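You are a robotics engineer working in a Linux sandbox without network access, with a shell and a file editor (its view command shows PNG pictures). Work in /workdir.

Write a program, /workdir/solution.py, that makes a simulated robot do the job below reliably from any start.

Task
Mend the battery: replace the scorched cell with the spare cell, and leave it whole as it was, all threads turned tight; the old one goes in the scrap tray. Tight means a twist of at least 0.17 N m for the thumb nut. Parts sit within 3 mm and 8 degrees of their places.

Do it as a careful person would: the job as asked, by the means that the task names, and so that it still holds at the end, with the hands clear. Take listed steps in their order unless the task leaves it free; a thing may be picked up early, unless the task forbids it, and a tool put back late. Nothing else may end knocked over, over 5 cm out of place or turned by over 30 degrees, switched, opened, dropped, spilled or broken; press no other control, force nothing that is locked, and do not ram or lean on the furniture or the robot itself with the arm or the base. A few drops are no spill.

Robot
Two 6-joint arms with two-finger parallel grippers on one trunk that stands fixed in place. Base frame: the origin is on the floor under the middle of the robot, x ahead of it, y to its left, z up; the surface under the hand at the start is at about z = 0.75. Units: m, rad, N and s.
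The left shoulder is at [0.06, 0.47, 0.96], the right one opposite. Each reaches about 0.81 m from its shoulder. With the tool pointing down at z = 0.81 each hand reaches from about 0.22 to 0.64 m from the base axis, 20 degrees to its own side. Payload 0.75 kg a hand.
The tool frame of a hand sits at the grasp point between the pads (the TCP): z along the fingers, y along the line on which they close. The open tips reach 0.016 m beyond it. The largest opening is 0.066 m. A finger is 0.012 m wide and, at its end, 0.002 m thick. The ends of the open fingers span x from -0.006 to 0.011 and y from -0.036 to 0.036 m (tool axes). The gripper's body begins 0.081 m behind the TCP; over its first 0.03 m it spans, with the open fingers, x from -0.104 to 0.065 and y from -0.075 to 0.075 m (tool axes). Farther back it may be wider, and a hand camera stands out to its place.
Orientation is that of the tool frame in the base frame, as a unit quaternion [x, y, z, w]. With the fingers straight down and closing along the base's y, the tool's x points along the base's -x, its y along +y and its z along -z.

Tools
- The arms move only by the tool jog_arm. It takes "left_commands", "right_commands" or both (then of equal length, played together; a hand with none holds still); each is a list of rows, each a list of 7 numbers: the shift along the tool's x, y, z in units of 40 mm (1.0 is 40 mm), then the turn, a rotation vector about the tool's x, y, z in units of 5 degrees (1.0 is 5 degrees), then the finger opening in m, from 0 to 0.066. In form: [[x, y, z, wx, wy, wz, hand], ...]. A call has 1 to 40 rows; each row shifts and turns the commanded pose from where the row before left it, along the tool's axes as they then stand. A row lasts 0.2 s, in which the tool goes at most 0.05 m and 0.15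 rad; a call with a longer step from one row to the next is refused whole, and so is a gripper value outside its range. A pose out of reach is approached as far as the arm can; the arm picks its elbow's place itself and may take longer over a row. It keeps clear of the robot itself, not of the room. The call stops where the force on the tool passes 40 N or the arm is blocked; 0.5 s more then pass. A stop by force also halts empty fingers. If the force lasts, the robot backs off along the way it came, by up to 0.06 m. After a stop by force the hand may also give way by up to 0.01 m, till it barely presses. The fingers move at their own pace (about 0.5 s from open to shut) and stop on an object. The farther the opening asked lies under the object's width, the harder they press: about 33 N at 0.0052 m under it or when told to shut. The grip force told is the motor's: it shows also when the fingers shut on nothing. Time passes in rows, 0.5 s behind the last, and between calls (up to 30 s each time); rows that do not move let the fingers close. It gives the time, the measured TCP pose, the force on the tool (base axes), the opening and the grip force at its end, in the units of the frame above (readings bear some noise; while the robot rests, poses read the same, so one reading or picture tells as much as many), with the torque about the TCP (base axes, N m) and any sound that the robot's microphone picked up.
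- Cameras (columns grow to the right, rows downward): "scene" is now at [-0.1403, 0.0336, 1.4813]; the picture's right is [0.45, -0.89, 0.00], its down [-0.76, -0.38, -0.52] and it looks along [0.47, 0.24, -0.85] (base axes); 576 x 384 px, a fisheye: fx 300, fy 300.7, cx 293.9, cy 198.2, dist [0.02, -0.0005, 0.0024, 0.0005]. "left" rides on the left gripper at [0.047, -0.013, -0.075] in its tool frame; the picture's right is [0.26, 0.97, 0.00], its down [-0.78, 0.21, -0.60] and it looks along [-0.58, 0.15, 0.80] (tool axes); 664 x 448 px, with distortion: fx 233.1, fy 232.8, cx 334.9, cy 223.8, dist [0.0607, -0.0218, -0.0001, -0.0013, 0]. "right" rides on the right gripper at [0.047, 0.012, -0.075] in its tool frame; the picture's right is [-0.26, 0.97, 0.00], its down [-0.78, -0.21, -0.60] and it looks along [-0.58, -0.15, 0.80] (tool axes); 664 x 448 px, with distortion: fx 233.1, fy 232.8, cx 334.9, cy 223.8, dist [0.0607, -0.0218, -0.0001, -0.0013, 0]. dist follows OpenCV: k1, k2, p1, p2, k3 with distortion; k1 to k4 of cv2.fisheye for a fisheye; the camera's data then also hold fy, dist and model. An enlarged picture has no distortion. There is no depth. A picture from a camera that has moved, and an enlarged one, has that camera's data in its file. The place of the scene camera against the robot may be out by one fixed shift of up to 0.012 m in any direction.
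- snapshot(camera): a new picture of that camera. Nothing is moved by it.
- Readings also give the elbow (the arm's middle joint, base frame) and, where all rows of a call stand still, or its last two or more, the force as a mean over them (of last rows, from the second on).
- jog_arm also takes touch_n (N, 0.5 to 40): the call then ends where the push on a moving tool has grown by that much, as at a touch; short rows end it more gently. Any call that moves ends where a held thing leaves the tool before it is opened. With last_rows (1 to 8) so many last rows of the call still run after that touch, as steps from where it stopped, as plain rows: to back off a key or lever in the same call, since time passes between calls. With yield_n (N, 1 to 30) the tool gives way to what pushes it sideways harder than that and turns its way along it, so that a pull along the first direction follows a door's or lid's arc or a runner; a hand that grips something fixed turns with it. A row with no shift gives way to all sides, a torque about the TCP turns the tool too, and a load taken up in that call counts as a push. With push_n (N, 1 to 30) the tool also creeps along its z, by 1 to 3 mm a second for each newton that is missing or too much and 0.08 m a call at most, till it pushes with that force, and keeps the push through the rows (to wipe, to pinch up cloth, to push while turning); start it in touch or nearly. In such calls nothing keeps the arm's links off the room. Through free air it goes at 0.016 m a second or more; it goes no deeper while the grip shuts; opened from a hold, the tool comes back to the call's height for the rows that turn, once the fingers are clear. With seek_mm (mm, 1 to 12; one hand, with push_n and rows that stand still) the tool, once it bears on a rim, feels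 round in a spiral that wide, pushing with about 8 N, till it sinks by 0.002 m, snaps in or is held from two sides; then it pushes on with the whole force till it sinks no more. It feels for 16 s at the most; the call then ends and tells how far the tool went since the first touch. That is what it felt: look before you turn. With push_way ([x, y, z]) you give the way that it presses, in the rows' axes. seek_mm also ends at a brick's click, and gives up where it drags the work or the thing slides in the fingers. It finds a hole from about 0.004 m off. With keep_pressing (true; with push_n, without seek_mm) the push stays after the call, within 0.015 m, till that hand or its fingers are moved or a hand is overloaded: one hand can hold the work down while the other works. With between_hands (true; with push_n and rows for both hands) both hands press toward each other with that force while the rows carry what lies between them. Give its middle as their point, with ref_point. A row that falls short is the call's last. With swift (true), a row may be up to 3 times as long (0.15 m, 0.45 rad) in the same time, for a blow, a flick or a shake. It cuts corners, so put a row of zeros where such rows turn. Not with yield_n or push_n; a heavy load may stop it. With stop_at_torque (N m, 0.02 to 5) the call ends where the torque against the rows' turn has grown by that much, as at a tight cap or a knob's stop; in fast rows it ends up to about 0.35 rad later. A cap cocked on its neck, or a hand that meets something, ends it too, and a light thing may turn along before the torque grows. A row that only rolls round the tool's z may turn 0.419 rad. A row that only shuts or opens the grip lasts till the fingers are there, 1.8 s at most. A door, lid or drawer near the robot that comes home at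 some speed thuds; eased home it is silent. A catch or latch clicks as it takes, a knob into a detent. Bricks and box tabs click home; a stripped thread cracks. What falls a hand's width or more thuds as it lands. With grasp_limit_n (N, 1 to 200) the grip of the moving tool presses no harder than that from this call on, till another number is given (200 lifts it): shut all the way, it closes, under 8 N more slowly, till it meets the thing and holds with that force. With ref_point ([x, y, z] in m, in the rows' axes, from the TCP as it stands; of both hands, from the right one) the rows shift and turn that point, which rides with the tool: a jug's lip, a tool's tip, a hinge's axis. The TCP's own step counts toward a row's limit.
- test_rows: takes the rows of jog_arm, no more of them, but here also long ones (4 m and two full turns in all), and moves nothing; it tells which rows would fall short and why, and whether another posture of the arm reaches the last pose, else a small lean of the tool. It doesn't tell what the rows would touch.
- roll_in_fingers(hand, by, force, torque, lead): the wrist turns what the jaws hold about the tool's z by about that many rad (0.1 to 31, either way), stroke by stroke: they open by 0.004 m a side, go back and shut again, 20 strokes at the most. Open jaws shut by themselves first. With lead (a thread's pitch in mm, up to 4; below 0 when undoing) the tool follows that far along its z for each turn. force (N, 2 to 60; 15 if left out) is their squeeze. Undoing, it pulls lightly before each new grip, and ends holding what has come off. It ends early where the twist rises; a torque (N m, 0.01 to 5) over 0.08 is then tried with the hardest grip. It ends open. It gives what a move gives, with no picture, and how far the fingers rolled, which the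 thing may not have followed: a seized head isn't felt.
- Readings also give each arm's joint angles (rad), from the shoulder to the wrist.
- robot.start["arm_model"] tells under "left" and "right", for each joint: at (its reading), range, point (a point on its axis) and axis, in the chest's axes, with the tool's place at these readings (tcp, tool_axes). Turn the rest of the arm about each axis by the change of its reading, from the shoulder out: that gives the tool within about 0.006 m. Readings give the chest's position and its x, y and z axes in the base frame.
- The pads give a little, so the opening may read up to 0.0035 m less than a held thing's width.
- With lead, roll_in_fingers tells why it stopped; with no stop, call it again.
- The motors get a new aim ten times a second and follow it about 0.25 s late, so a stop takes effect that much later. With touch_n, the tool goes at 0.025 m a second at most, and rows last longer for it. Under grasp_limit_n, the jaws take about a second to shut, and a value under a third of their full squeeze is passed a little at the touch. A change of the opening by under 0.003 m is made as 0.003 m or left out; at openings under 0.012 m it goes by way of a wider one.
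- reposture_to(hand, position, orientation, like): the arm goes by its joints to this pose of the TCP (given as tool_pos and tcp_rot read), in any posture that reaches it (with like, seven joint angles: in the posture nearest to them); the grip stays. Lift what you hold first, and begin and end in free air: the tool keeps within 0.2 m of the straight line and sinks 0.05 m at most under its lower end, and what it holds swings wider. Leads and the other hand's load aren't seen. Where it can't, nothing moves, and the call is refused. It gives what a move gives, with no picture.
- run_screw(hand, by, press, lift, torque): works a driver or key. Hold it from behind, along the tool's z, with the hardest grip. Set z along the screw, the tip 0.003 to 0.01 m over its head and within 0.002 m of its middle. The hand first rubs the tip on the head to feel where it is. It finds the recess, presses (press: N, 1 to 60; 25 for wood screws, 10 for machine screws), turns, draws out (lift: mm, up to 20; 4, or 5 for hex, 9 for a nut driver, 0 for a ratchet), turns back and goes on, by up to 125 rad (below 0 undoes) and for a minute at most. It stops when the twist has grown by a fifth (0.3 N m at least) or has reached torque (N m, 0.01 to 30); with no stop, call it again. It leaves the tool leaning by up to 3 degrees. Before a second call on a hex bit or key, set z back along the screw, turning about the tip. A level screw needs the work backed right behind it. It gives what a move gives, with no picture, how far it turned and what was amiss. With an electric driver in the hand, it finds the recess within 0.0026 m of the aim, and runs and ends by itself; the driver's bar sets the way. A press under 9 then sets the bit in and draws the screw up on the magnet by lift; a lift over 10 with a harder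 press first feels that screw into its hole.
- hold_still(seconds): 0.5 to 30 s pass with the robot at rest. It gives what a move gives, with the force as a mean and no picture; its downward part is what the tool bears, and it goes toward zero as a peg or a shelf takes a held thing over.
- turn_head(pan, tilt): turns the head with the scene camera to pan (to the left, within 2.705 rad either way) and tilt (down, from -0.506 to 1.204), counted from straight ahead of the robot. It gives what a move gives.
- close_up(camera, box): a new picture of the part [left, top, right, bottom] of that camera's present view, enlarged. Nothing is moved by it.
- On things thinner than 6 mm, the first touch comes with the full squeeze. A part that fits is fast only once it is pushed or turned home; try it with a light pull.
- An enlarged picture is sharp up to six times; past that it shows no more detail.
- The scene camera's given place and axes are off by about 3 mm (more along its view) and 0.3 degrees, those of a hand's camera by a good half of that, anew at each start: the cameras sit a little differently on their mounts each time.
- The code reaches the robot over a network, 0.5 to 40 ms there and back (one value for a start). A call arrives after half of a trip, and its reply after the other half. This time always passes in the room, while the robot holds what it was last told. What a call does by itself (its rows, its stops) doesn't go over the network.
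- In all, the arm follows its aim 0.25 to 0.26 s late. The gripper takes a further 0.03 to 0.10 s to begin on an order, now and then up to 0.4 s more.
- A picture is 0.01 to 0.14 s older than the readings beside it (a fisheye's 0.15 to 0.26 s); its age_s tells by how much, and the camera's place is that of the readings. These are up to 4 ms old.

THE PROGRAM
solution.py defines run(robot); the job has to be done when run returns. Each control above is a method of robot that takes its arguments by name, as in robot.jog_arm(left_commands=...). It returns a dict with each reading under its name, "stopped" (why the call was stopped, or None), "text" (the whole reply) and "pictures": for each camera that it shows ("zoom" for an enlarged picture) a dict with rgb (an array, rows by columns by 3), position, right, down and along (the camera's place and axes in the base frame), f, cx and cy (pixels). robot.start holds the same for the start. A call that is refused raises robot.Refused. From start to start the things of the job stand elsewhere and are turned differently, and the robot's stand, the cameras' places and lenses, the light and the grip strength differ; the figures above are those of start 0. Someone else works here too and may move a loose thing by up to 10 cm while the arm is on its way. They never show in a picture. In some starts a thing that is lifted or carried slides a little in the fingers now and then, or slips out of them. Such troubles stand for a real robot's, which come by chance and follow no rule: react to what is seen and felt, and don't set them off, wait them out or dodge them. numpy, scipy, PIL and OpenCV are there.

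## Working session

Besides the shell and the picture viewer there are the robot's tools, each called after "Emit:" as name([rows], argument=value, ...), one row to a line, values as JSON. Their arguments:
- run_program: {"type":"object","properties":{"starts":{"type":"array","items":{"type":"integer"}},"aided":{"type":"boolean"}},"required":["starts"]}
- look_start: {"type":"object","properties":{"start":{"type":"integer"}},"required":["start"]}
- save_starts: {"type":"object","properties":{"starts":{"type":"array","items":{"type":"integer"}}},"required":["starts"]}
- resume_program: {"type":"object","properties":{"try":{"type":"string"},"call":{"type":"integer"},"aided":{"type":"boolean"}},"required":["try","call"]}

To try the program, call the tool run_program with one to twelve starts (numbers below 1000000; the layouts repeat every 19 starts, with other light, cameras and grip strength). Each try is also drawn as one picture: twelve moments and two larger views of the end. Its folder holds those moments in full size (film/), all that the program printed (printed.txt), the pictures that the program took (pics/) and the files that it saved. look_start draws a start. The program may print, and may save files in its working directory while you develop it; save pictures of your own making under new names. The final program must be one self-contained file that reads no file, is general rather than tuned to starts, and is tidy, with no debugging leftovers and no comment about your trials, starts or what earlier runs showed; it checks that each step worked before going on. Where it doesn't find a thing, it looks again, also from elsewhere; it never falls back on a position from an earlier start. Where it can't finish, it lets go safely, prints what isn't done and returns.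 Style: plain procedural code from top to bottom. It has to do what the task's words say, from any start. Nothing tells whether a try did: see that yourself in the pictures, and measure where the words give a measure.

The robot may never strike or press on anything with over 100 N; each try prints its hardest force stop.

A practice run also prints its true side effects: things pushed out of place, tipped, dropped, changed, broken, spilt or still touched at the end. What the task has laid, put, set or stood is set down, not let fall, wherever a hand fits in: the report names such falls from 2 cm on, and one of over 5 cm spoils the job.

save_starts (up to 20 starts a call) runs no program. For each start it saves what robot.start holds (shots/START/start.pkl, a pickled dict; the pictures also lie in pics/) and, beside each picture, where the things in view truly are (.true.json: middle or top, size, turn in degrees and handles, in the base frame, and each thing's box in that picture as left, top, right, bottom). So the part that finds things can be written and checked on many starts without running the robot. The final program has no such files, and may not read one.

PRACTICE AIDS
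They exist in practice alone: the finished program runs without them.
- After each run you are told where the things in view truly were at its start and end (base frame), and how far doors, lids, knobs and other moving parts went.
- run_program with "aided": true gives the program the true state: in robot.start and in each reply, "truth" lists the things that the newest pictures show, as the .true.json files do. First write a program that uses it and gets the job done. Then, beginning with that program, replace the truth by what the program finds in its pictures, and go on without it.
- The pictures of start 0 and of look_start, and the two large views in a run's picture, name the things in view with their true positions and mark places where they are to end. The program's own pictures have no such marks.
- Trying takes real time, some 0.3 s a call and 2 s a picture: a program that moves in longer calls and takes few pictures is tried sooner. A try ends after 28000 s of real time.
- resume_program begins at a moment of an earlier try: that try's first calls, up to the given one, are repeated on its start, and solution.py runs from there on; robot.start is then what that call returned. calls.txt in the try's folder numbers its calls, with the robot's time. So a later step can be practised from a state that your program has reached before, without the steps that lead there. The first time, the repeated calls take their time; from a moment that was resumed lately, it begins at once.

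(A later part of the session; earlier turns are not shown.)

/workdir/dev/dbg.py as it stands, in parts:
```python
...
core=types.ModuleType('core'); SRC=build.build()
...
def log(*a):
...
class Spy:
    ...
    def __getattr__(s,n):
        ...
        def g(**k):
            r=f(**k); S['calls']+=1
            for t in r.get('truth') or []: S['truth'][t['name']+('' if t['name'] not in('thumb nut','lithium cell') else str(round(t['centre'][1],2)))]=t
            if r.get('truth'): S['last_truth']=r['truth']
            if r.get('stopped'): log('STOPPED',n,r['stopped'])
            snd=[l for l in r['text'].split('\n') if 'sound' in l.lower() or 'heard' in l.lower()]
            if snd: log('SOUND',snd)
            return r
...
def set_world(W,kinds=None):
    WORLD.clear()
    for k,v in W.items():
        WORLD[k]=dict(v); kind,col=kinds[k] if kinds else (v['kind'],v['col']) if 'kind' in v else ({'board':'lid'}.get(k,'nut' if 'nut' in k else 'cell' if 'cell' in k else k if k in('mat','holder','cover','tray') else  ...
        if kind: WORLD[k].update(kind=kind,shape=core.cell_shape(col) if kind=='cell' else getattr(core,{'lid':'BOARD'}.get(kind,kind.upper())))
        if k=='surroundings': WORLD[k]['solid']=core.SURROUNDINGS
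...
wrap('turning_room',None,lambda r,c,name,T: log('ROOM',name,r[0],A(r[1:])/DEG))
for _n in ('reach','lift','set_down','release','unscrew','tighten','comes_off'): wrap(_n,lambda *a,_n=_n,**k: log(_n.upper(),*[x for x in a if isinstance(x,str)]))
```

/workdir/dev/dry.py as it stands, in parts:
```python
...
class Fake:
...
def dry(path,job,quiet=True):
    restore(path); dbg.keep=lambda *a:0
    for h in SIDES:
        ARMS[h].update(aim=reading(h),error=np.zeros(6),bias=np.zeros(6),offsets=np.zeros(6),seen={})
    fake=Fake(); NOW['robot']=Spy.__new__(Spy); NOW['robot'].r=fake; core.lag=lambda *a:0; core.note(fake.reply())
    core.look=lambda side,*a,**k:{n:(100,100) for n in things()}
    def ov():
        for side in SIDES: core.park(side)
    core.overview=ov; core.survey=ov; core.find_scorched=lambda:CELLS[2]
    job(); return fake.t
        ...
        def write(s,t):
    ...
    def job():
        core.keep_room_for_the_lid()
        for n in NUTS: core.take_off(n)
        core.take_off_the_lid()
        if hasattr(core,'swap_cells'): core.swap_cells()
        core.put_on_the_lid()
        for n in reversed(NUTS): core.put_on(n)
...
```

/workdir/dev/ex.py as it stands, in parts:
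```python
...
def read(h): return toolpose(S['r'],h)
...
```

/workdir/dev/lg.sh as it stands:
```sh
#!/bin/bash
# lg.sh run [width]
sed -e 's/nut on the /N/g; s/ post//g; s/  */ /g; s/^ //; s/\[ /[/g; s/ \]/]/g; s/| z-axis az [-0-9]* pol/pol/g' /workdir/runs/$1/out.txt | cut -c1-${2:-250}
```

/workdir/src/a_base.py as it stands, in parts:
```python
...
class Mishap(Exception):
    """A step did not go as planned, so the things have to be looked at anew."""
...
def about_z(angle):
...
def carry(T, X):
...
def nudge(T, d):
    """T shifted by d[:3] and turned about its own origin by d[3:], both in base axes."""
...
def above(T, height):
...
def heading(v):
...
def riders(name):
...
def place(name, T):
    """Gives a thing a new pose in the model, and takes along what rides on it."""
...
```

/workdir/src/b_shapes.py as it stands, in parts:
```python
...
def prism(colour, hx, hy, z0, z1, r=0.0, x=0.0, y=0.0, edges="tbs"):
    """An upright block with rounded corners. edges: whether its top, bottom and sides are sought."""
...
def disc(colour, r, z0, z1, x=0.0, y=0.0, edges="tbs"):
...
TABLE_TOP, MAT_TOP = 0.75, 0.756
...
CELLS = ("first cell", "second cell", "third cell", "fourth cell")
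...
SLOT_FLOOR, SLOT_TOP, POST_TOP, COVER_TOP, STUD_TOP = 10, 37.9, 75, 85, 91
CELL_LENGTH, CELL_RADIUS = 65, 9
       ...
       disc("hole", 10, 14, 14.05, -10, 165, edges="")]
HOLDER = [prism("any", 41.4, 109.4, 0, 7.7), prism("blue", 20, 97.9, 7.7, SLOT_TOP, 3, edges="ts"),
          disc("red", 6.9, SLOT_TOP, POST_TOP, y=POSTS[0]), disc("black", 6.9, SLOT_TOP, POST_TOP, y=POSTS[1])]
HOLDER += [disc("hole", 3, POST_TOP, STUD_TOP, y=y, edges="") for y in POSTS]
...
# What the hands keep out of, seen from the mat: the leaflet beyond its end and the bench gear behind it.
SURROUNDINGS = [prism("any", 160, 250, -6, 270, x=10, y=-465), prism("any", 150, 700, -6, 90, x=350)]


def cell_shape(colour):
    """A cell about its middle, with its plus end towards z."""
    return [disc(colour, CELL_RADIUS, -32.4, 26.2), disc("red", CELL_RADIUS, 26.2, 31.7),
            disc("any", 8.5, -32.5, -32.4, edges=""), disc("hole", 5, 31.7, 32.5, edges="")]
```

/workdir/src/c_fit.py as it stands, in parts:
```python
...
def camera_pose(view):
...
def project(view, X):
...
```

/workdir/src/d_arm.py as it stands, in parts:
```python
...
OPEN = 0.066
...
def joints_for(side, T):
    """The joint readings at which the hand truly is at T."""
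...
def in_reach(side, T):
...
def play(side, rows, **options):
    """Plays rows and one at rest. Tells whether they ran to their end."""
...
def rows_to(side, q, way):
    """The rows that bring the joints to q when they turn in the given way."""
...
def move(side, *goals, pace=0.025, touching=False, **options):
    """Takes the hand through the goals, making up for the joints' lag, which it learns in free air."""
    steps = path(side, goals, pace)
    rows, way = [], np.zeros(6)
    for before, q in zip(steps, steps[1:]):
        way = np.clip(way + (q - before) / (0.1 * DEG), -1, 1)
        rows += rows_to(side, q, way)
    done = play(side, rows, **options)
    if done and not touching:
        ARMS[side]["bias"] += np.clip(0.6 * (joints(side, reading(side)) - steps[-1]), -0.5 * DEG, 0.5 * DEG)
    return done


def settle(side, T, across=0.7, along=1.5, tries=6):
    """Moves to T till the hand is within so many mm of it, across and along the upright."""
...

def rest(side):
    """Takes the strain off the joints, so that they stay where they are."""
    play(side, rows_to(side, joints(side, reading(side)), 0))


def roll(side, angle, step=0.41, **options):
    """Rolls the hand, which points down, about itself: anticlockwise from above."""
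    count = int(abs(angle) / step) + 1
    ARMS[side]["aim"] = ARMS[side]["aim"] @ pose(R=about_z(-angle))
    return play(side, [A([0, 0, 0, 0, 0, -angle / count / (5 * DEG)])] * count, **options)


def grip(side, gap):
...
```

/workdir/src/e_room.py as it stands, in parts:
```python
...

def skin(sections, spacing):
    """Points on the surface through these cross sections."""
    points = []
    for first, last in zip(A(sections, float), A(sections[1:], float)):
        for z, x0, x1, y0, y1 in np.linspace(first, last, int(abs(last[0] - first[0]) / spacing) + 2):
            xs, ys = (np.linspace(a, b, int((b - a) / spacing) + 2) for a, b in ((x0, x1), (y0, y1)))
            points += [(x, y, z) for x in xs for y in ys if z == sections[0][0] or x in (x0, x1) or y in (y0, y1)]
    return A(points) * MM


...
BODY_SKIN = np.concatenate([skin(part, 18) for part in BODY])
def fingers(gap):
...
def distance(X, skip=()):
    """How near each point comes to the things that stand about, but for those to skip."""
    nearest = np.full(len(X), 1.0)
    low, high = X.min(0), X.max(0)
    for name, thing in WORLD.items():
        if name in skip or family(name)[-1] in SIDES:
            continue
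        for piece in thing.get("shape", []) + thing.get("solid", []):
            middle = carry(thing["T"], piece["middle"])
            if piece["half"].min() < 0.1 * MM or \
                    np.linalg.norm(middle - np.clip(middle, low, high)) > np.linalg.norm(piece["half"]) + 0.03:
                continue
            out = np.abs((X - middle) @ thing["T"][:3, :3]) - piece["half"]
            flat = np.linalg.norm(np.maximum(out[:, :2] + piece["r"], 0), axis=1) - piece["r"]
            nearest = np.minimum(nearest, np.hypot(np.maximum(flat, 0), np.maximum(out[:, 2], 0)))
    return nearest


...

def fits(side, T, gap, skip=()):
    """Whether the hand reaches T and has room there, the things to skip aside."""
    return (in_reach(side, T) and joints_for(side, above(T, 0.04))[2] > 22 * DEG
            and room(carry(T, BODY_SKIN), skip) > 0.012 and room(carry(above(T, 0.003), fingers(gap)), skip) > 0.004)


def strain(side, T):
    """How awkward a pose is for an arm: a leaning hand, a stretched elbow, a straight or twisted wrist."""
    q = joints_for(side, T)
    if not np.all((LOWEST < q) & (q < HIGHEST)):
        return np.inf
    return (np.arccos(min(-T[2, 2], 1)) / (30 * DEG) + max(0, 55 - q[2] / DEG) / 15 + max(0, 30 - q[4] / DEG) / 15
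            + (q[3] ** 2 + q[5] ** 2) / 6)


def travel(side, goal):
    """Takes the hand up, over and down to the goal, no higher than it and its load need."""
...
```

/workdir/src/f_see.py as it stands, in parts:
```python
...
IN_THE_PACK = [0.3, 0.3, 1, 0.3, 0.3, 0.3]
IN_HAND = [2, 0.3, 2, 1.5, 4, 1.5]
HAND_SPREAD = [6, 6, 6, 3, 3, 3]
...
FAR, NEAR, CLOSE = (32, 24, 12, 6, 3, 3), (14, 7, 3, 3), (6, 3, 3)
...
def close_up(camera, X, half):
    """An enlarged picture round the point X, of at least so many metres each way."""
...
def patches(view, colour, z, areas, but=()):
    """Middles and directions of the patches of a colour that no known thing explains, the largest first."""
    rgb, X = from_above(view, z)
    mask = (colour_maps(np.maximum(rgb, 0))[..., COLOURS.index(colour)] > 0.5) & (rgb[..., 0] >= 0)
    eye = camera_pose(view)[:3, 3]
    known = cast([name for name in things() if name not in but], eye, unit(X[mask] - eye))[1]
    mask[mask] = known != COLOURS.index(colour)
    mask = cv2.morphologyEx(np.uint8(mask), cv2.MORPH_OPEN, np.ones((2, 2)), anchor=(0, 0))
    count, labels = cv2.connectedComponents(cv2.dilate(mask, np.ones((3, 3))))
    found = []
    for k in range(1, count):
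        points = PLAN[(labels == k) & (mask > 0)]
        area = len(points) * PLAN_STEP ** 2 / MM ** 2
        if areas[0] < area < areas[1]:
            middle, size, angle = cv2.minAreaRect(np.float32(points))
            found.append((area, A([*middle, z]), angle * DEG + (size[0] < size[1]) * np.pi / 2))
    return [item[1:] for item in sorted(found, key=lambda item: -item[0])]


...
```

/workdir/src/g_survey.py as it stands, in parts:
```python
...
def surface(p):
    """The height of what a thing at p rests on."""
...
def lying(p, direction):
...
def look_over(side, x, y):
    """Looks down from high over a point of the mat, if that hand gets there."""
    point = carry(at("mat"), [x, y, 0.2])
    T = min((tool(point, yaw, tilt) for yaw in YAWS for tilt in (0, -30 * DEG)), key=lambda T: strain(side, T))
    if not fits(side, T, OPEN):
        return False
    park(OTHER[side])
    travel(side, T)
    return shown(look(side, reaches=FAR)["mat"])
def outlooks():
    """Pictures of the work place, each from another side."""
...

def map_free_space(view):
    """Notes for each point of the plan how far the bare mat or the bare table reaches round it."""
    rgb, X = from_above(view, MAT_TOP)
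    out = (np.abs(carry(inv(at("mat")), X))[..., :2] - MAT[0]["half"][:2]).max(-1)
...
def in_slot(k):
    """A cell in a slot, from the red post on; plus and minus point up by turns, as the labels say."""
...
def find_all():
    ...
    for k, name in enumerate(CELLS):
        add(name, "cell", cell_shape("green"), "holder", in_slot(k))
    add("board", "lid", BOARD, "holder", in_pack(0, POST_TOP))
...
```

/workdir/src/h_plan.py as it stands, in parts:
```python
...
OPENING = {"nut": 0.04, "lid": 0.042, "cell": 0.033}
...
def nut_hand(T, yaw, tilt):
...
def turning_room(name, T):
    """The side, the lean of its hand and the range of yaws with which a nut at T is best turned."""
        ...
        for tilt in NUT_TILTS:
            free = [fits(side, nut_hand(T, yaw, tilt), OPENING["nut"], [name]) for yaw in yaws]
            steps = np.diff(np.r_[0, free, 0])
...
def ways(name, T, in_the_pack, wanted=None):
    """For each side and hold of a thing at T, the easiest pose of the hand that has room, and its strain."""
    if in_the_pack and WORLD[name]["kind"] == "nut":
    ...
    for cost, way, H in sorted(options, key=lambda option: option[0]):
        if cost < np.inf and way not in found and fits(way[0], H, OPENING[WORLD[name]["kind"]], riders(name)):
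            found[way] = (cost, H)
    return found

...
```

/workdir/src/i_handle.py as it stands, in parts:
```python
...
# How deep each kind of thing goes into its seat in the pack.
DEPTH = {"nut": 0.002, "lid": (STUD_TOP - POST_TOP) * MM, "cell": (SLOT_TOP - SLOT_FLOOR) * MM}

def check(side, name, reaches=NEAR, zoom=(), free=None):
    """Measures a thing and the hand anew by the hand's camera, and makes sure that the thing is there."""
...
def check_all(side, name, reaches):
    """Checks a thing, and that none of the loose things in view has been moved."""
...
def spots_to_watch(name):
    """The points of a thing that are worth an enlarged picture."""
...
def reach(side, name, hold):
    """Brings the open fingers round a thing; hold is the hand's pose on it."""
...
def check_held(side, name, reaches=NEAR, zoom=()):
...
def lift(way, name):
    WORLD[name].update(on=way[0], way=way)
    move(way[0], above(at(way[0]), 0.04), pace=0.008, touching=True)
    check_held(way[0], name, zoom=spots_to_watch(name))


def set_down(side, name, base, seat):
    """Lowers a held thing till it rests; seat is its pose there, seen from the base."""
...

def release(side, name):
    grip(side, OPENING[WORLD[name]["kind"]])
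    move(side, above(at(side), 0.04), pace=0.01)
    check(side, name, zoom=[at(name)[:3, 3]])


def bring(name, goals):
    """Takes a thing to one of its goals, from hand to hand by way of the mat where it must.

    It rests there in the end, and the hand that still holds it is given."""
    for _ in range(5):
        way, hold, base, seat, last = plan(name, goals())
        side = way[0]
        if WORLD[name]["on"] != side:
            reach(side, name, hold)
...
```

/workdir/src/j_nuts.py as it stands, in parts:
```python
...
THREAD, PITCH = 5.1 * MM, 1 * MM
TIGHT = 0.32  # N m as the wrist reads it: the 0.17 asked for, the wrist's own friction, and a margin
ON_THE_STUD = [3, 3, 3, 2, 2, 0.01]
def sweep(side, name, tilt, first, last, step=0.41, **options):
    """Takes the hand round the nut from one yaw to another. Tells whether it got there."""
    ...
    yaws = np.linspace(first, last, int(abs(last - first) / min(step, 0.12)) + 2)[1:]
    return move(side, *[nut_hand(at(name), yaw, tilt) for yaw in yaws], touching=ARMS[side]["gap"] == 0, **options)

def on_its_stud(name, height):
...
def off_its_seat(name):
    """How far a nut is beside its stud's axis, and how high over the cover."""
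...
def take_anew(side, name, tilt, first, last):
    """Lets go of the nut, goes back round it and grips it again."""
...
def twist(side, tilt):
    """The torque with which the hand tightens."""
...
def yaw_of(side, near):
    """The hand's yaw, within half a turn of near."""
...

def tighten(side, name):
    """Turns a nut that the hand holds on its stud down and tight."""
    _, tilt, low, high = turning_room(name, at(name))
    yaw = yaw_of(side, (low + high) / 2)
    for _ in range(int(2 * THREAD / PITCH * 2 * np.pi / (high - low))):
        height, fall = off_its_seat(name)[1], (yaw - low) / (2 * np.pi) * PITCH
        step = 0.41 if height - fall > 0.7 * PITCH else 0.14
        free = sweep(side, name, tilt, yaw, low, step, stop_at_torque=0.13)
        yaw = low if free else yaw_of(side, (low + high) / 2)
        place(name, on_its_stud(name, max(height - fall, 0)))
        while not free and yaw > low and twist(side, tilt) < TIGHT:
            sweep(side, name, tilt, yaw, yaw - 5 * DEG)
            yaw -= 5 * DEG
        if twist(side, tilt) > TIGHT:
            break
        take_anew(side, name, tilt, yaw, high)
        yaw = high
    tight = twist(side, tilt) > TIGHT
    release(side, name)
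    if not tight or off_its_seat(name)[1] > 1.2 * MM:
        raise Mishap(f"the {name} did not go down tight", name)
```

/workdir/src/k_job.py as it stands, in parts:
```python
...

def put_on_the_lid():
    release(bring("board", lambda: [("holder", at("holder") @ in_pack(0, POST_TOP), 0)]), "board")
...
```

```bash
cd /workdir; for r in 14 10; do dev/lg.sh 016_start$r | grep -A11 "STOPPED" | grep -v "look#" | sed 's/ pack (\([^ ]* [^ ]*\).*x az/ pack \1/' | cut -c1-170; done
```

```text
353 387.8 STOPPED jog_arm stopped in row 11 (right hand): the torque grew by the amount asked; the commanded pose is now the measured one
353 390.7 sweep 0 195 -> -33 miss [-1.1 1. 0.2 -0.1 0. 2.6] F [-1.7 -0.8 0.4] Tz 0.24 gap 23.3 h 1.7 pack 401.7 -159.0 0.2) {'stop_at_torque': 0.13}
354 391.6 sweep 0 -30 -> -35 miss [-1.1 0.9 0.7 -0.1 0. 2.1] F [-1. -0.4 0.1] Tz -0.21 gap 23.3 h 1.1 pack 401.7 -159.0 0.2) 
355 392.5 grip right 0.04 F [2.7 1.7 1.5] Tz -0.04 gap 40.3
356 395.2 sweep 0 -35 -> 195 miss [-1.2 0.7 0.6 -0.1 0.2 0.6] F [-4.6 -2.5 -1.6] Tz 0.07 gap 40.3 h 1.1 pack 401.7 -159.0 0.2) 
359 396.5 move right 1 miss [-0.3 -1.7 0.2 -0. 0.1 0.4] F [-7.6 -4.4 -0.3] Tz 0.06 gap 40.3 {'pace': 0.01}
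360 397.4 move right 1 miss [0.6 -0.7 0.2 -0. 0.1 0.6] F [-7.4 -6. 1.] Tz -0.01 gap 40.3 {'pace': 0.01}
362 399.2 grip right 0 F [2.4 1.5 1.1] Tz 0.01 gap 23.7
363 399.2 STOPPED jog_arm stopped in row 2 (right hand): the torque grew by the amount asked; the commanded pose is now the measured one
363 400.1 sweep 0 195 -> -33 miss [0.6 0.2 0.3 -0. 0. -133.9] F [-1.2 0.1 -0.9] Tz 0.18 gap 23.5 h 1.1 pack 402.4 -159.1 0.5) {'stop_at_torque': 0.13}
364 401.0 sweep 0 193 -> 188 miss [0.8 0.2 0.9 -0.1 -0.1 2.1] F [3.2 1.8 1.1] Tz -0.16 gap 23.3 h 0.5 pack 402.4 -159.1 0.5) 
365 401.9 sweep 0 188 -> 183 miss [0.9 -0. 0.9 -0. -0.1 2.4] F [2.7 -0.3 1.5] Tz -0.25 gap 23.1 h 0.5 pack 402.4 -159.1 0.5) 
366 402.9 sweep 0 183 -> 178 miss [1. -0.3 0.9 -0. -0.1 2.6] F [2.7 0.6 2.] Tz -0.27 gap 23.1 h 0.5 pack 402.4 -159.1 0.5) 
367 403.8 sweep 0 178 -> 173 miss [0.8 -0.4 0.9 0. 0. 3.2] F [1. -0.3 1.6] Tz -0.35 gap 23.1 h 0.5 pack 402.4 -159.1 0.5) 
367 403.8 RELEASE right Nblack
368 404.5 grip right 0.04 F [-0.7 -2.1 0.1] Tz 0.03 gap 40.1
369 406.2 move right 1 miss [-1.1 -0.5 1.4 0.2 -0.3 0.4] F [-1.5 -0.6 -5.4] Tz 0.01 gap 40.1 {'pace': 0.01}
371 406.2 CHECKPOINT tight0 calls 371
371 406.2 ROOM Nred right [0. -112.5 211.5]
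--
440 496.6 STOPPED jog_arm stopped in row 26 (right hand): the torque grew by the amount asked; the commanded pose is now the measured one
440 502.7 sweep 0 211 -> -113 miss [-1.9 0.1 -1.3 -0.2 0.2 124.] F [-0.2 -0.8 0.4] Tz 0.24 gap 23.7 h 1.6 pack 401.3 -159.6 1.1) {'stop_at_torque': 0.13}
441 503.6 sweep 0 11 -> 6 miss [-1.9 -0. -0.4 -0.2 -0. 2.] F [-2.9 -3.8 0.3] Tz -0.21 gap 23.7 h 0.7 pack 401.3 -159.6 1.1) 
442 504.5 sweep 0 6 -> 1 miss [-1.9 -0. -0.4 -0.2 -0. 2.3] F [-2.8 -3.3 -0.7] Tz -0.25 gap 23.7 h 0.7 pack 401.3 -159.6 1.1) 
443 505.4 sweep 0 1 -> -4 miss [-1.9 -0.1 -0.4 -0.2 0. 2.5] F [1.1 -0.4 1.5] Tz -0.34 gap 23.7 h 0.7 pack 401.3 -159.6 1.1) 
443 505.4 RELEASE right Nred
444 506.4 grip right 0.04 F [-0.9 -0.1 -0.9] Tz 0.01 gap 39.7
445 508.1 move right 1 miss [2.9 -0.2 2.8 0.4 0.1 -0.3] F [-1.4 -2.7 -4.8] Tz -0.02 gap 39.7 {'pace': 0.01}
447 508.1 CHECKPOINT tight1 calls 447
447 508.1 END real 1218 cpu 41
422 581.0 STOPPED jog_arm stopped in row 24 (right hand): the torque grew by the amount asked; the commanded pose is now the measured one
422 588.4 sweep 0 197 -> -37 miss [-0.6 -0.6 1. 0.1 -0. 55.] F [2.7 2.6 0.8] Tz 0.11 gap 23.8 h 0.1 pack 438.3 -107.3 8.3) {'stop_at_torque': 0.13}
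423 589.3 sweep 0 18 -> 13 miss [-0.5 -0.6 1. 0.1 0.1 1.8] F [4.9 3.1 4.1] Tz -0.23 gap 23.8 h 0.0 pack 438.3 -107.3 8.3) 
424 590.3 sweep 0 13 -> 8 miss [-0.6 -0.5 1.1 0.1 0. 2.] F [-4.4 -2.7 -0.4] Tz -0.29 gap 23.8 h 0.0 pack 438.3 -107.3 8.3) 
425 591.2 sweep 0 8 -> 3 miss [-0.6 -0.4 1. 0. 0.1 2.1] F [3.6 2.2 2.1] Tz -0.24 gap 23.8 h 0.0 pack 438.3 -107.3 8.3) 
426 592.1 sweep 0 3 -> -2 miss [-0.8 -0.3 1. 0.1 0.1 1.7] F [2.5 1.2 3.5] Tz -0.16 gap 23.3 h 0.0 pack 438.3 -107.3 8.3) 
427 593.0 sweep 0 -2 -> -7 miss [-0.8 -0.3 1. 0. -0. 2.2] F [3. 1.8 1.5] Tz -0.28 gap 23.1 h 0.0 pack 438.3 -107.3 8.3) 
428 593.9 sweep 0 -7 -> -12 miss [-0.8 -0.2 1. -0.1 0. 2.3] F [-0.2 0. 0.4] Tz -0.33 gap 23.1 h 0.0 pack 438.3 -107.3 8.3) 
428 593.9 RELEASE right Nblack
429 594.8 grip right 0.04 F [-0.2 -0.8 0.5] Tz -0.05 gap 40.3
430 596.3 move right 1 miss [-0.7 -1. 5.8 -0.2 -0.4 0.5] F [-0.5 0.6 -4.8] Tz 0.03 gap 40.3 {'pace': 0.01}
--
551 873.5 STOPPED jog_arm stopped in row 32 (right hand): the torque grew by the amount asked; the commanded pose is now the measured one
551 881.1 move right 23 miss [-1. -0.2 -1.1 -0.5 -0.1 43.2] F [-1. -0.7 0.3] Tz 0.09 gap 23.3 {'touching': True, 'stop_at_torque': 0.13}
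551 881.1 sweep -15 129 -> -27 miss [-1. -0.2 -1.1 -0.5 -0.1 43.2] F [-1. -0.7 0.3] Tz 0.09 gap 23.3 h 0.9 pack 431.5 -107.6 11.9) {'stop_at_torque': 0.13}
552 882.0 move right 1 miss [0.2 0.6 -0.5 -0.5 0.3 2.2] F [-10.6 -14.2 -0.1] Tz -0.47 gap 23.3 {'touching': True}
552 882.0 sweep -15 16 -> 11 miss [0.2 0.6 -0.5 -0.5 0.3 2.2] F [-10.6 -14.2 -0.1] Tz -0.47 gap 23.3 h 0.4 pack 431.5 -107.6 11.9) 
552 882.0 RELEASE right Nred
553 882.9 grip right 0.04 F [-1.3 -3.5 2.2] Tz 0.04 gap 40.5
554 884.6 move right 1 miss [3.3 -0. 5.4 0.8 0.2 0.1] F [0.2 1.4 -5.6] Tz -0.01 gap 40.5 {'pace': 0.01}
556 884.6 Traceback (most recent call last):
File "/workdir/dev/dbg.py", line 102, in guarded
try: f(Spy(robot))
```

```bash
cd /workdir; grep -h SOUND runs/016_*/out.txt | head; dev/lg.sh 016_start14 | awk '$1>=300' | grep "sweep" | awk '($5>$7){printf "%s>%s h%s | ", $5,$7,$(NF-9>0?0:0)==""?"":""}' ; echo; python dev/rel.py 016_start14 Nblack 79 91 | cut -c1-60; python dev/rel.py 016_start14 cover 40 45 | cut -c1-60;python dev/rel.py 016_start14 cover 71 72 | cut -c1-60;  python dev/rel.py 016_start14 Nred 101 110 | cut -c1-60; ls runs/016_start10/ov | tail -1
```

```text
195>-33 h | 195>-33 h | 195>-33 h | 195>-33 h | 195>-33 h | 195>-33 h | 195>-33 h | 195>-33 h | -30>-35 h | 195>-33 h | 193>188 h | 188>183 h | 183>178 h | 178>173 h | 211>-113 h | 211>-113 h | 211>-113 h | 211>-113 h | 211>-113 h | 211>-113 h | 11>6 h | 6>1 h | 1>-4 h | 
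79 right in pack [ -0.8 -87.9  91. ] axis [ 0.7 -0. ] yaw 11
80 holder in pack [ -0.5 -87.6  90.3] axis [-0.1  0.1] yaw 0
81 holder in pack [ -0.5 -87.6  89.8] axis [-0.1  0.1] yaw 0
82 holder in pack [ -0.5 -87.7  89.2] axis [-0.1  0. ] yaw 0
83 holder in pack [ -0.5 -87.6  88.6] axis [-0.1  0.1] yaw 0
84 holder in pack [ -0.4 -87.7  88. ] axis [-0.1  0.1] yaw 0
85 holder in pack [ -0.4 -87.7  87.4] axis [-0.1  0.1] yaw 0
86 holder in pack [ -0.4 -87.8  86.7] axis [-0.1  0. ] yaw 0
87 holder in pack [ -0.5 -87.7  86.1] axis [-0.1  0.1] yaw 0
88 holder in pack [ -0.4 -87.7  86.1] axis [-0.  0.] yaw 0.0
89 holder in pack [ -0.4 -87.7  86.1] axis [-0.  0.] yaw 0.0
90 holder in pack [ -0.4 -87.7  86.1] axis [-0.  0.] yaw 0.0
91 holder in pack [ -0.4 -87.7  86.1] axis [-0.  0.] yaw 0.0
40 board in pack [-0.  0. 77.] axis [-0. -0.] yaw 0.0 | in h
41 board in pack [-0.  0. 77.] axis [0. 0.] yaw -0.0 | in ha
42 board in pack [-0.  0. 77.] axis [-0.  0.] yaw 0.0 | in h
43 board in pack [-0.  0. 77.] axis [-0.  0.] yaw 0.0 | in h
44 board in pack [-0.  0. 77.] axis [0. 0.] yaw -0.0 | in ha
45 board in pack [-0.  0. 77.] axis [0. 0.] yaw -0.0 | in ha
71 board in pack [ 0.2  0.2 78.2] axis [ 0.1 -0.3] yaw -0.2 
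72 board in pack [ 0.2  0.2 78.2] axis [ 0.1 -0.3] yaw -0.2 
101 holder in pack [-0.6 87.9 87.5] axis [-0.1 -0.1] yaw 0.0
102 holder in pack [-0.6 87.9 86.6] axis [-0.1 -0. ] yaw 0.0
103 holder in pack [ 0.1 88.  85.7] axis [-0.  0.] yaw 0.0 |
124_1.jpg
```

```bash
cd /workdir; python - <<'EOF'
def sub(p,a,b,n=1):
    s=open(p).read(); assert s.count(a)>=1,(p,a); open(p,'w').write(s.replace(a,b))
def cut(p,a,b,new):
    s=open(p).read(); i=s.index(a); j=s.index(b,i) if b else len(s); open(p,'w').write(s[:i]+new+s[j:])
sub('src/b_shapes.py','''HOLDER = [prism("any", 41.4, 109.4, 0, 7.7), prism("blue", 20, 97.9, 7.7, SLOT_TOP, 3, edges="ts"),
''','''# The sides of the holder's steel plate mirror the mat.
HOLDER = [prism("teal", 41.4, 109.4, 0, 7.6, edges=""), prism("any", 41.4, 109.4, 7.6, 7.7, edges="t"),
          prism("blue", 20, 97.9, 7.7, SLOT_TOP, 3, edges="ts"),
''')
sub('src/b_shapes.py','x=10, y=-465)','x=10, y=-469)')
cut('src/b_shapes.py','def cell_shape',None,'''def cell_shape(scorched=False):
    """A cell about its middle, with its plus end towards z."""
    body, band, top, button = ("black", "black", "any", "white") if scorched else ("green", "red", "red", "any")
    return [disc(body, CELL_RADIUS, -31.9, 26.2), disc(band, CELL_RADIUS, 26.2, 31.5),
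            disc(top, CELL_RADIUS, 31.5, 31.9, edges="t"), disc(button, 4.2, 31.9, 32.5, edges="t"),
            disc("any", CELL_RADIUS, -32.5, -31.9, edges="b")]


''')
sub('src/g_survey.py','cell_shape("green")','cell_shape()')
sub('src/f_see.py','''cv2.dilate(mask, np.ones((3, 3)))''','''cv2.dilate(mask, np.ones((max(3, int(areas[0] ** 0.5 / 8)),) * 2))''')
sub('src/f_see.py','IN_HAND = [2, 0.3, 2, 1.5, 4, 1.5]','IN_HAND = [2, 0.5, 2, 1.5, 4, 1.5]')
sub('src/e_room.py','''            out = np.abs((X - middle) @ thing["T"][:3, :3]) - piece["half"]
''','''            out = np.abs((X - middle) @ thing["T"][:3, :3]) - piece["half"]
            if abs(thing["T"][2, 2]) > 0.99:
                out[X[:, 2] < middle[2], 2] = 0
''')
sub('src/e_room.py','"""How near each point comes to the things that stand about, but for those to skip."""','"""How near each point comes to the things that stand about or to the space under them."""')
sub('src/e_room.py','''np.linalg.norm(middle - np.clip(middle, low, high)) > np.linalg.norm(piece["half"]) + 0.03:''','''np.linalg.norm(middle - np.clip(middle, low, high)) > np.linalg.norm(piece["half"]) + 0.04:''')
cut('src/e_room.py','def fits(','def strain','''def crowding(side, T, gap, skip=()):
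    """How hemmed in the hand is at T, the things to skip aside; infinite if it has no room or does not reach."""
    if not in_reach(side, T) or joints_for(side, above(T, 0.04))[2] < 22 * DEG:
        return np.inf
    points = np.r_[BODY_SKIN, fingers(gap)]
    X = carry(above(T, 0.003), points)
    spare = np.minimum(distance(X, skip), X[:, 2] - TABLE_TOP) - np.interp(points[:, 2], *MARGINS)
    return 0.005 / (spare[points[:, 2] < -0.01].min() + 0.002) if spare.min() > 0 else np.inf


''')
sub('src/e_room.py','''

def skin(''','''MARGINS = A([[-80, -25, 0], [12, 9, 4]]) * MM  # the room that the hand needs, by the place along it


def skin(''')
sub('src/g_survey.py','if not fits(side, T, OPEN):','if crowding(side, T, OPEN) == np.inf:')
sub('src/h_plan.py','fits(side, nut_hand(T, yaw, tilt), OPENING["nut"], [name])','crowding(side, nut_hand(T, yaw, tilt), OPENING["nut"], [name]) < np.inf')
sub('src/h_plan.py','''        if cost < np.inf and way not in found and fits(way[0], H, OPENING[WORLD[name]["kind"]], riders(name)):
            found[way] = (cost, H)
''','''        best = found.get(way, [np.inf])[0]
        if cost + 0.4 < best:
            cost += crowding(way[0], H, OPENING[WORLD[name]["kind"]], riders(name))
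            if cost < best:
                found[way] = (cost, H)
''')
sub('src/h_plan.py','that has room, and its strain.','that has room, and its cost.')
sub('src/d_arm.py','np.clip(0.6 * (joints','np.clip(0.4 * (joints')
cut('src/d_arm.py','def rest(','def roll','''def rest(side, down=0.0):
    """Takes the strain off the joints, so that they stay where they are or only lean down by so much."""
    play(side, rows_to(side, joints_for(side, above(at(side), -down)), 0))


''')
p='src/i_handle.py'
sub(p,'''    WORLD[name].update(on=way[0], way=way)
''','''    WORLD[name].update(on=way[0], way=way)
    middle = (inv(at(way[0])) @ at(name))[1, 3]
    place(name, nudge(at(name), np.r_[-middle * at(way[0])[:3, 1], 0, 0, 0]))
''')
cut(p,'def set_down','def release','''def feel_in(side):
    """Feels round for the hole on whose rim the held thing stands."""
    play(side, [np.zeros(6)], push_n=8, seek_mm=4, push_way=list(-UP @ at(side)[:3, :3]))


def set_down(side, name, base, seat):
    """Lowers a held thing till it rests; seat is its pose there, seen from the base."""
    def hand(height):
        return above(at(base) @ seat, height) @ inv(at(name)) @ at(side)

    def beside():
        return np.linalg.norm((at(name) - at(base) @ seat)[:2, 3])

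    def height():
        return (at(name) - at(base) @ seat)[2, 3]

    kind = WORLD[name]["kind"]
    depth = DEPTH[kind] if base == "holder" else 0
    travel(side, hand(depth + 0.02))
    check_held(side, name)
    check_all(side, name, NEAR)
    for _ in range(5):
        for _ in range(3):
            settle(side, hand(depth + 0.004), across=0.8 if depth else 3)
            check_held(side, name, CLOSE, spots_to_watch(name))
            if beside() < (1 if depth else 4) * MM:
                break
        for level in [*np.arange(depth - 0.006, 0.003, -0.01), -0.002]:
            move(side, hand(level), pace=0.004, touching=True)
            if height() > level + 0.0045:
                if kind == "cell" and depth:
                    feel_in(side)
                if height() > level + 0.0045:
                    break
        rest(side, 0.002)
        check_held(side, name, CLOSE, spots_to_watch(name))
        if height() < 0.002 and beside() < (1.3 if kind == "nut" and depth else 6) * MM:
            return
        move(side, above(at(side), depth + 0.004 - height()), pace=0.008, touching=True)
    raise Mishap(f"the {name} does not go down into its place", name)


''')
cut(p,'def release','def bring','''def release(side, name):
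    """Lets go of a thing and makes sure that it stays."""
    seat = inv(at("holder")) @ at(name)
    grip(side, OPENING[WORLD[name]["kind"]])
    move(side, above(at(side), 0.04), pace=0.01)
    check(side, name, zoom=[at(name)[:3, 3]])
    if WORLD[name]["on"]:
        risen = (at(name) - at("holder") @ seat)[2, 3]
        place(name, at("holder") @ seat)
        if risen > 2.5 * MM:
            raise Mishap(f"the {name} is not down in its place", name)


''')
sub(p,'DEPTH = {"nut": 0.002,','DEPTH = {"nut": 0.001,')
p='src/j_nuts.py'
sub(p,'''    return move(side, *[nut_hand(at(name), yaw, tilt) for yaw in yaws], touching=ARMS[side]["gap"] == 0, **options)''',
'''    holds = ARMS[side]["gap"] == 0
    # Going round in a cone tends to walk the pack away, so the hand leans back to where the nut belongs.
    back = (NOW["home"] @ inv(at("holder")) @ at(name) - at(name))[:2, 3]
    T = nudge(at(name), np.r_[holds * np.clip(0.15 * back, -1.5 * MM, 1.5 * MM), 0, 0, 0, 0])
    return move(side, *[nut_hand(T, yaw, tilt) for yaw in yaws], touching=holds, **options)''')
cut(p,'def tighten',None,'''def tighten(side, name):
    """Turns a nut that the hand holds on its stud down and tight."""
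    _, tilt, low, high = turning_room(name, at(name))
    yaw = yaw_of(side, (low + high) / 2)
    for _ in range(int(2 * THREAD / PITCH * 2 * np.pi / (high - low))):
        height, fall = off_its_seat(name)[1], (yaw - low) / (2 * np.pi) * PITCH
        step = 0.41 if height - fall > 1.2 * PITCH else 0.14
        free = sweep(side, name, tilt, yaw, low, step, stop_at_torque=0.13)
        yaw = low if free else yaw_of(side, (low + high) / 2)
        place(name, on_its_stud(name, max(height - fall, 0)))
        while not free and yaw > low and twist(side, tilt) < TIGHT:
            sweep(side, name, tilt, yaw, yaw - 5 * DEG)
            yaw -= 5 * DEG
        if twist(side, tilt) > TIGHT:
            break
        if height > THREAD - 0.5 * PITCH:
            check(side, name, NEAR, [at(name)[:3, 3]], ON_THE_STUD)
            if off_its_seat(name)[0] > 1.5 * MM:
                lift((side, tilt), name)
                raise Mishap(f"the {name} did not take the thread", name)
            place(name, on_its_stud(name, off_its_seat(name)[1]))
        take_anew(side, name, tilt, yaw, high)
        yaw = high
    tight = twist(side, tilt) > TIGHT
    place(name, on_its_stud(name, 0))
    release(side, name)
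    if not tight:
        raise Mishap(f"the {name} did not get tight", name)


''')
sub('src/g_survey.py','''    map_free_space(view)
    for side, y''','''    map_free_space(view)
    NOW["home"] = at("holder")
    for side, y''')
s=open('src/k_job.py').read()
s=s.replace('''def put_on_the_lid''','''def greenness(view, name):
    """How green the side of a cell in the pack is that faces the camera."""
    middle = at(name)[:3, 3]
    facing = heading(camera_pose(view)[:3, 3] - middle)
    X = [middle + about_z(facing + a) @ [CELL_RADIUS * MM, 0, z * MM] for a in (-0.5, 0, 0.5) for z in range(4, 22, 2)]
    rgb = cv2.remap(view["rgb"], np.float32([project(view, A(X))]), None, cv2.INTER_LINEAR)[0]
    return np.median((rgb[:, 1] - rgb[:, 0]) / (rgb.sum(1) + 30))


def find_scorched():
    """Names the cell that is not green like the others."""
    for view in outlooks():
        view = close_up(view["node"], at("holder")[:3, 3] + 0.05 * UP, 0.11)
        (least, name), (next_least, _) = sorted((greenness(view, name), name) for name in CELLS)[:2]
        if next_least > 0.08 and least < 0.3 * next_least:
            WORLD["scorched cell"] = dict(WORLD.pop(name), shape=cell_shape(scorched=True))
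            NOW["slot"] = CELLS.index(name)
            return
    raise RuntimeError("no cell looks scorched")


def in_the_tray():
    return [("tray", lying(carry(at("tray"), [x, 0, 0]), heading(at("tray")[:3, 0]) + way * DEG), 10 * abs(x))
            for x in (-0.015, 0, 0.015) for way in (-25, 0, 25, 155, 180, 205)]


def scrap_the_old_cell():
    name = "scorched cell"
    if WORLD[name]["on"] or surface(at(name)[:3, 3]) != surface(at("tray")[:3, 3]) or abs(at(name)[2, 2]) > 0.5:
        release(bring(name, in_the_tray), name)


def put_in_the_spare():
    name = "spare cell"
    release(bring(name, lambda: [("holder", at("holder") @ in_slot(NOW["slot"]), 0)]), name)


def put_on_the_lid''')
open('src/k_job.py','w').write(s)
sub('dev/dbg.py',"core.cell_shape(col)","core.cell_shape(col=='black')")
sub('dev/dbg.py',"'comes_off')","'comes_off','feel_in')")
sub('dev/dbg.py',"            if r.get('stopped'): log","            if 'seek_mm' in k: log('SEEK',r['text'][:420].replace('\\n',' / '))\n            if r.get('stopped'): log")
sub('dev/dry.py',"core.find_scorched=lambda:CELLS[2]","NOW.setdefault('home',at('holder'))\n    def fs(): ov(); WORLD['scorched cell']=dict(WORLD.pop(CELLS[2]),shape=core.cell_shape(True)); NOW['slot']=2\n    core.find_scorched=fs")
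sub('dev/dry.py',"        if hasattr(core,'swap_cells'): core.swap_cells()","        core.find_scorched(); core.scrap_the_old_cell(); core.put_in_the_spare()")
EOF
for r in 1 10 17 14 4; do python dev/dry.py runs/016_start$r/cp_found.pkl PLAN 2>&1 | sed 's/ q \[[^]]*\]//g' | cut -d' ' -f3- | grep -v "board\|Nred\|Nblack"; done
```

```text
PLAN scorched cell 18 right from (342.8 -76.7 826.5 yaw 75 lean -0) to mat (277.3 18.2 816.5 yaw 60 lean -0) False cpu 15.5
PLAN scorched cell 18 left from (265.9 13.3 811.0 yaw 15 lean -70) to tray (343.0 255.6 773.4 yaw -78 lean 20) True cpu 0.3
PLAN spare cell 1 right from (263.4 -55.7 816.5 yaw 60 lean -0) to holder (342.8 -76.7 826.5 yaw 75 lean 0) True cpu 0.4
calls 268 cpu 29.599845325
PLAN scorched cell 18 right from (451.7 -123.1 826.5 yaw 75 lean -0) to mat (387.8 -128.2 816.5 yaw 45 lean -0) False cpu 9.5
PLAN scorched cell 18 left from (378.1 -125.4 812.7 yaw -30 lean -60) to tray (402.6 240.3 772.1 yaw -97 lean 30) True cpu 0.2
PLAN spare cell 1 left from (467.6 178.0 770.3 yaw 91 lean 10) to mat (375.1 -7.1 809.2 yaw -15 lean -79) False cpu 6.6
PLAN spare cell 1 right from (386.2 -9.7 816.8 yaw 60 lean -10) to holder (451.1 -125.1 826.8 yaw 90 lean -10) True cpu 0.3
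calls 362 cpu 27.688357625
PLAN scorched cell 18 right from (502.2 -118.6 826.8 yaw 75 lean -10) to mat (436.3 -69.7 816.8 yaw 45 lean -10) False cpu 9.5
PLAN scorched cell 18 left from (425.9 -67.3 811.0 yaw -15 lean -70) to tray (477.9 215.7 773.4 yaw -79 lean 20) True cpu 0.2
PLAN spare cell 1 right from (390.8 59.1 810.6 yaw 60 lean -20) to holder (502.1 -120.7 826.6 yaw 90 lean -20) True cpu 0.2
calls 384 cpu 19.914703018
PLAN scorched cell 18 right from (400.4 -175.7 826.5 yaw 75 lean -0) to mat (337.8 -132.2 816.5 yaw 45 lean 0) False cpu 10.6
PLAN scorched cell 18 left from (328.1 -129.4 812.7 yaw -30 lean -60) to tray (361.6 145.2 772.1 yaw -69 lean 30) True cpu 0.2
PLAN spare cell 1 right from (367.2 -8.7 816.5 yaw 60 lean -0) to holder (400.4 -175.7 826.5 yaw 75 lean 0) True cpu 0.3
calls 265 cpu 23.86293571
PLAN scorched cell 18 right from (342.8 -72.3 826.5 yaw 75 lean -0) to mat (277.3 -67.8 816.5 yaw 60 lean 0) False cpu 13.6
PLAN scorched cell 18 left from (265.9 -67.3 811.0 yaw -15 lean -70) to tray (263.9 253.8 773.4 yaw -103 lean 20) True cpu 0.3
PLAN spare cell 1 right from (298.9 83.2 816.6 yaw 60 lean -20) to holder (342.1 -76.5 826.6 yaw 90 lean -20) True cpu 0.3
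calls 268 cpu 25.478390329
```

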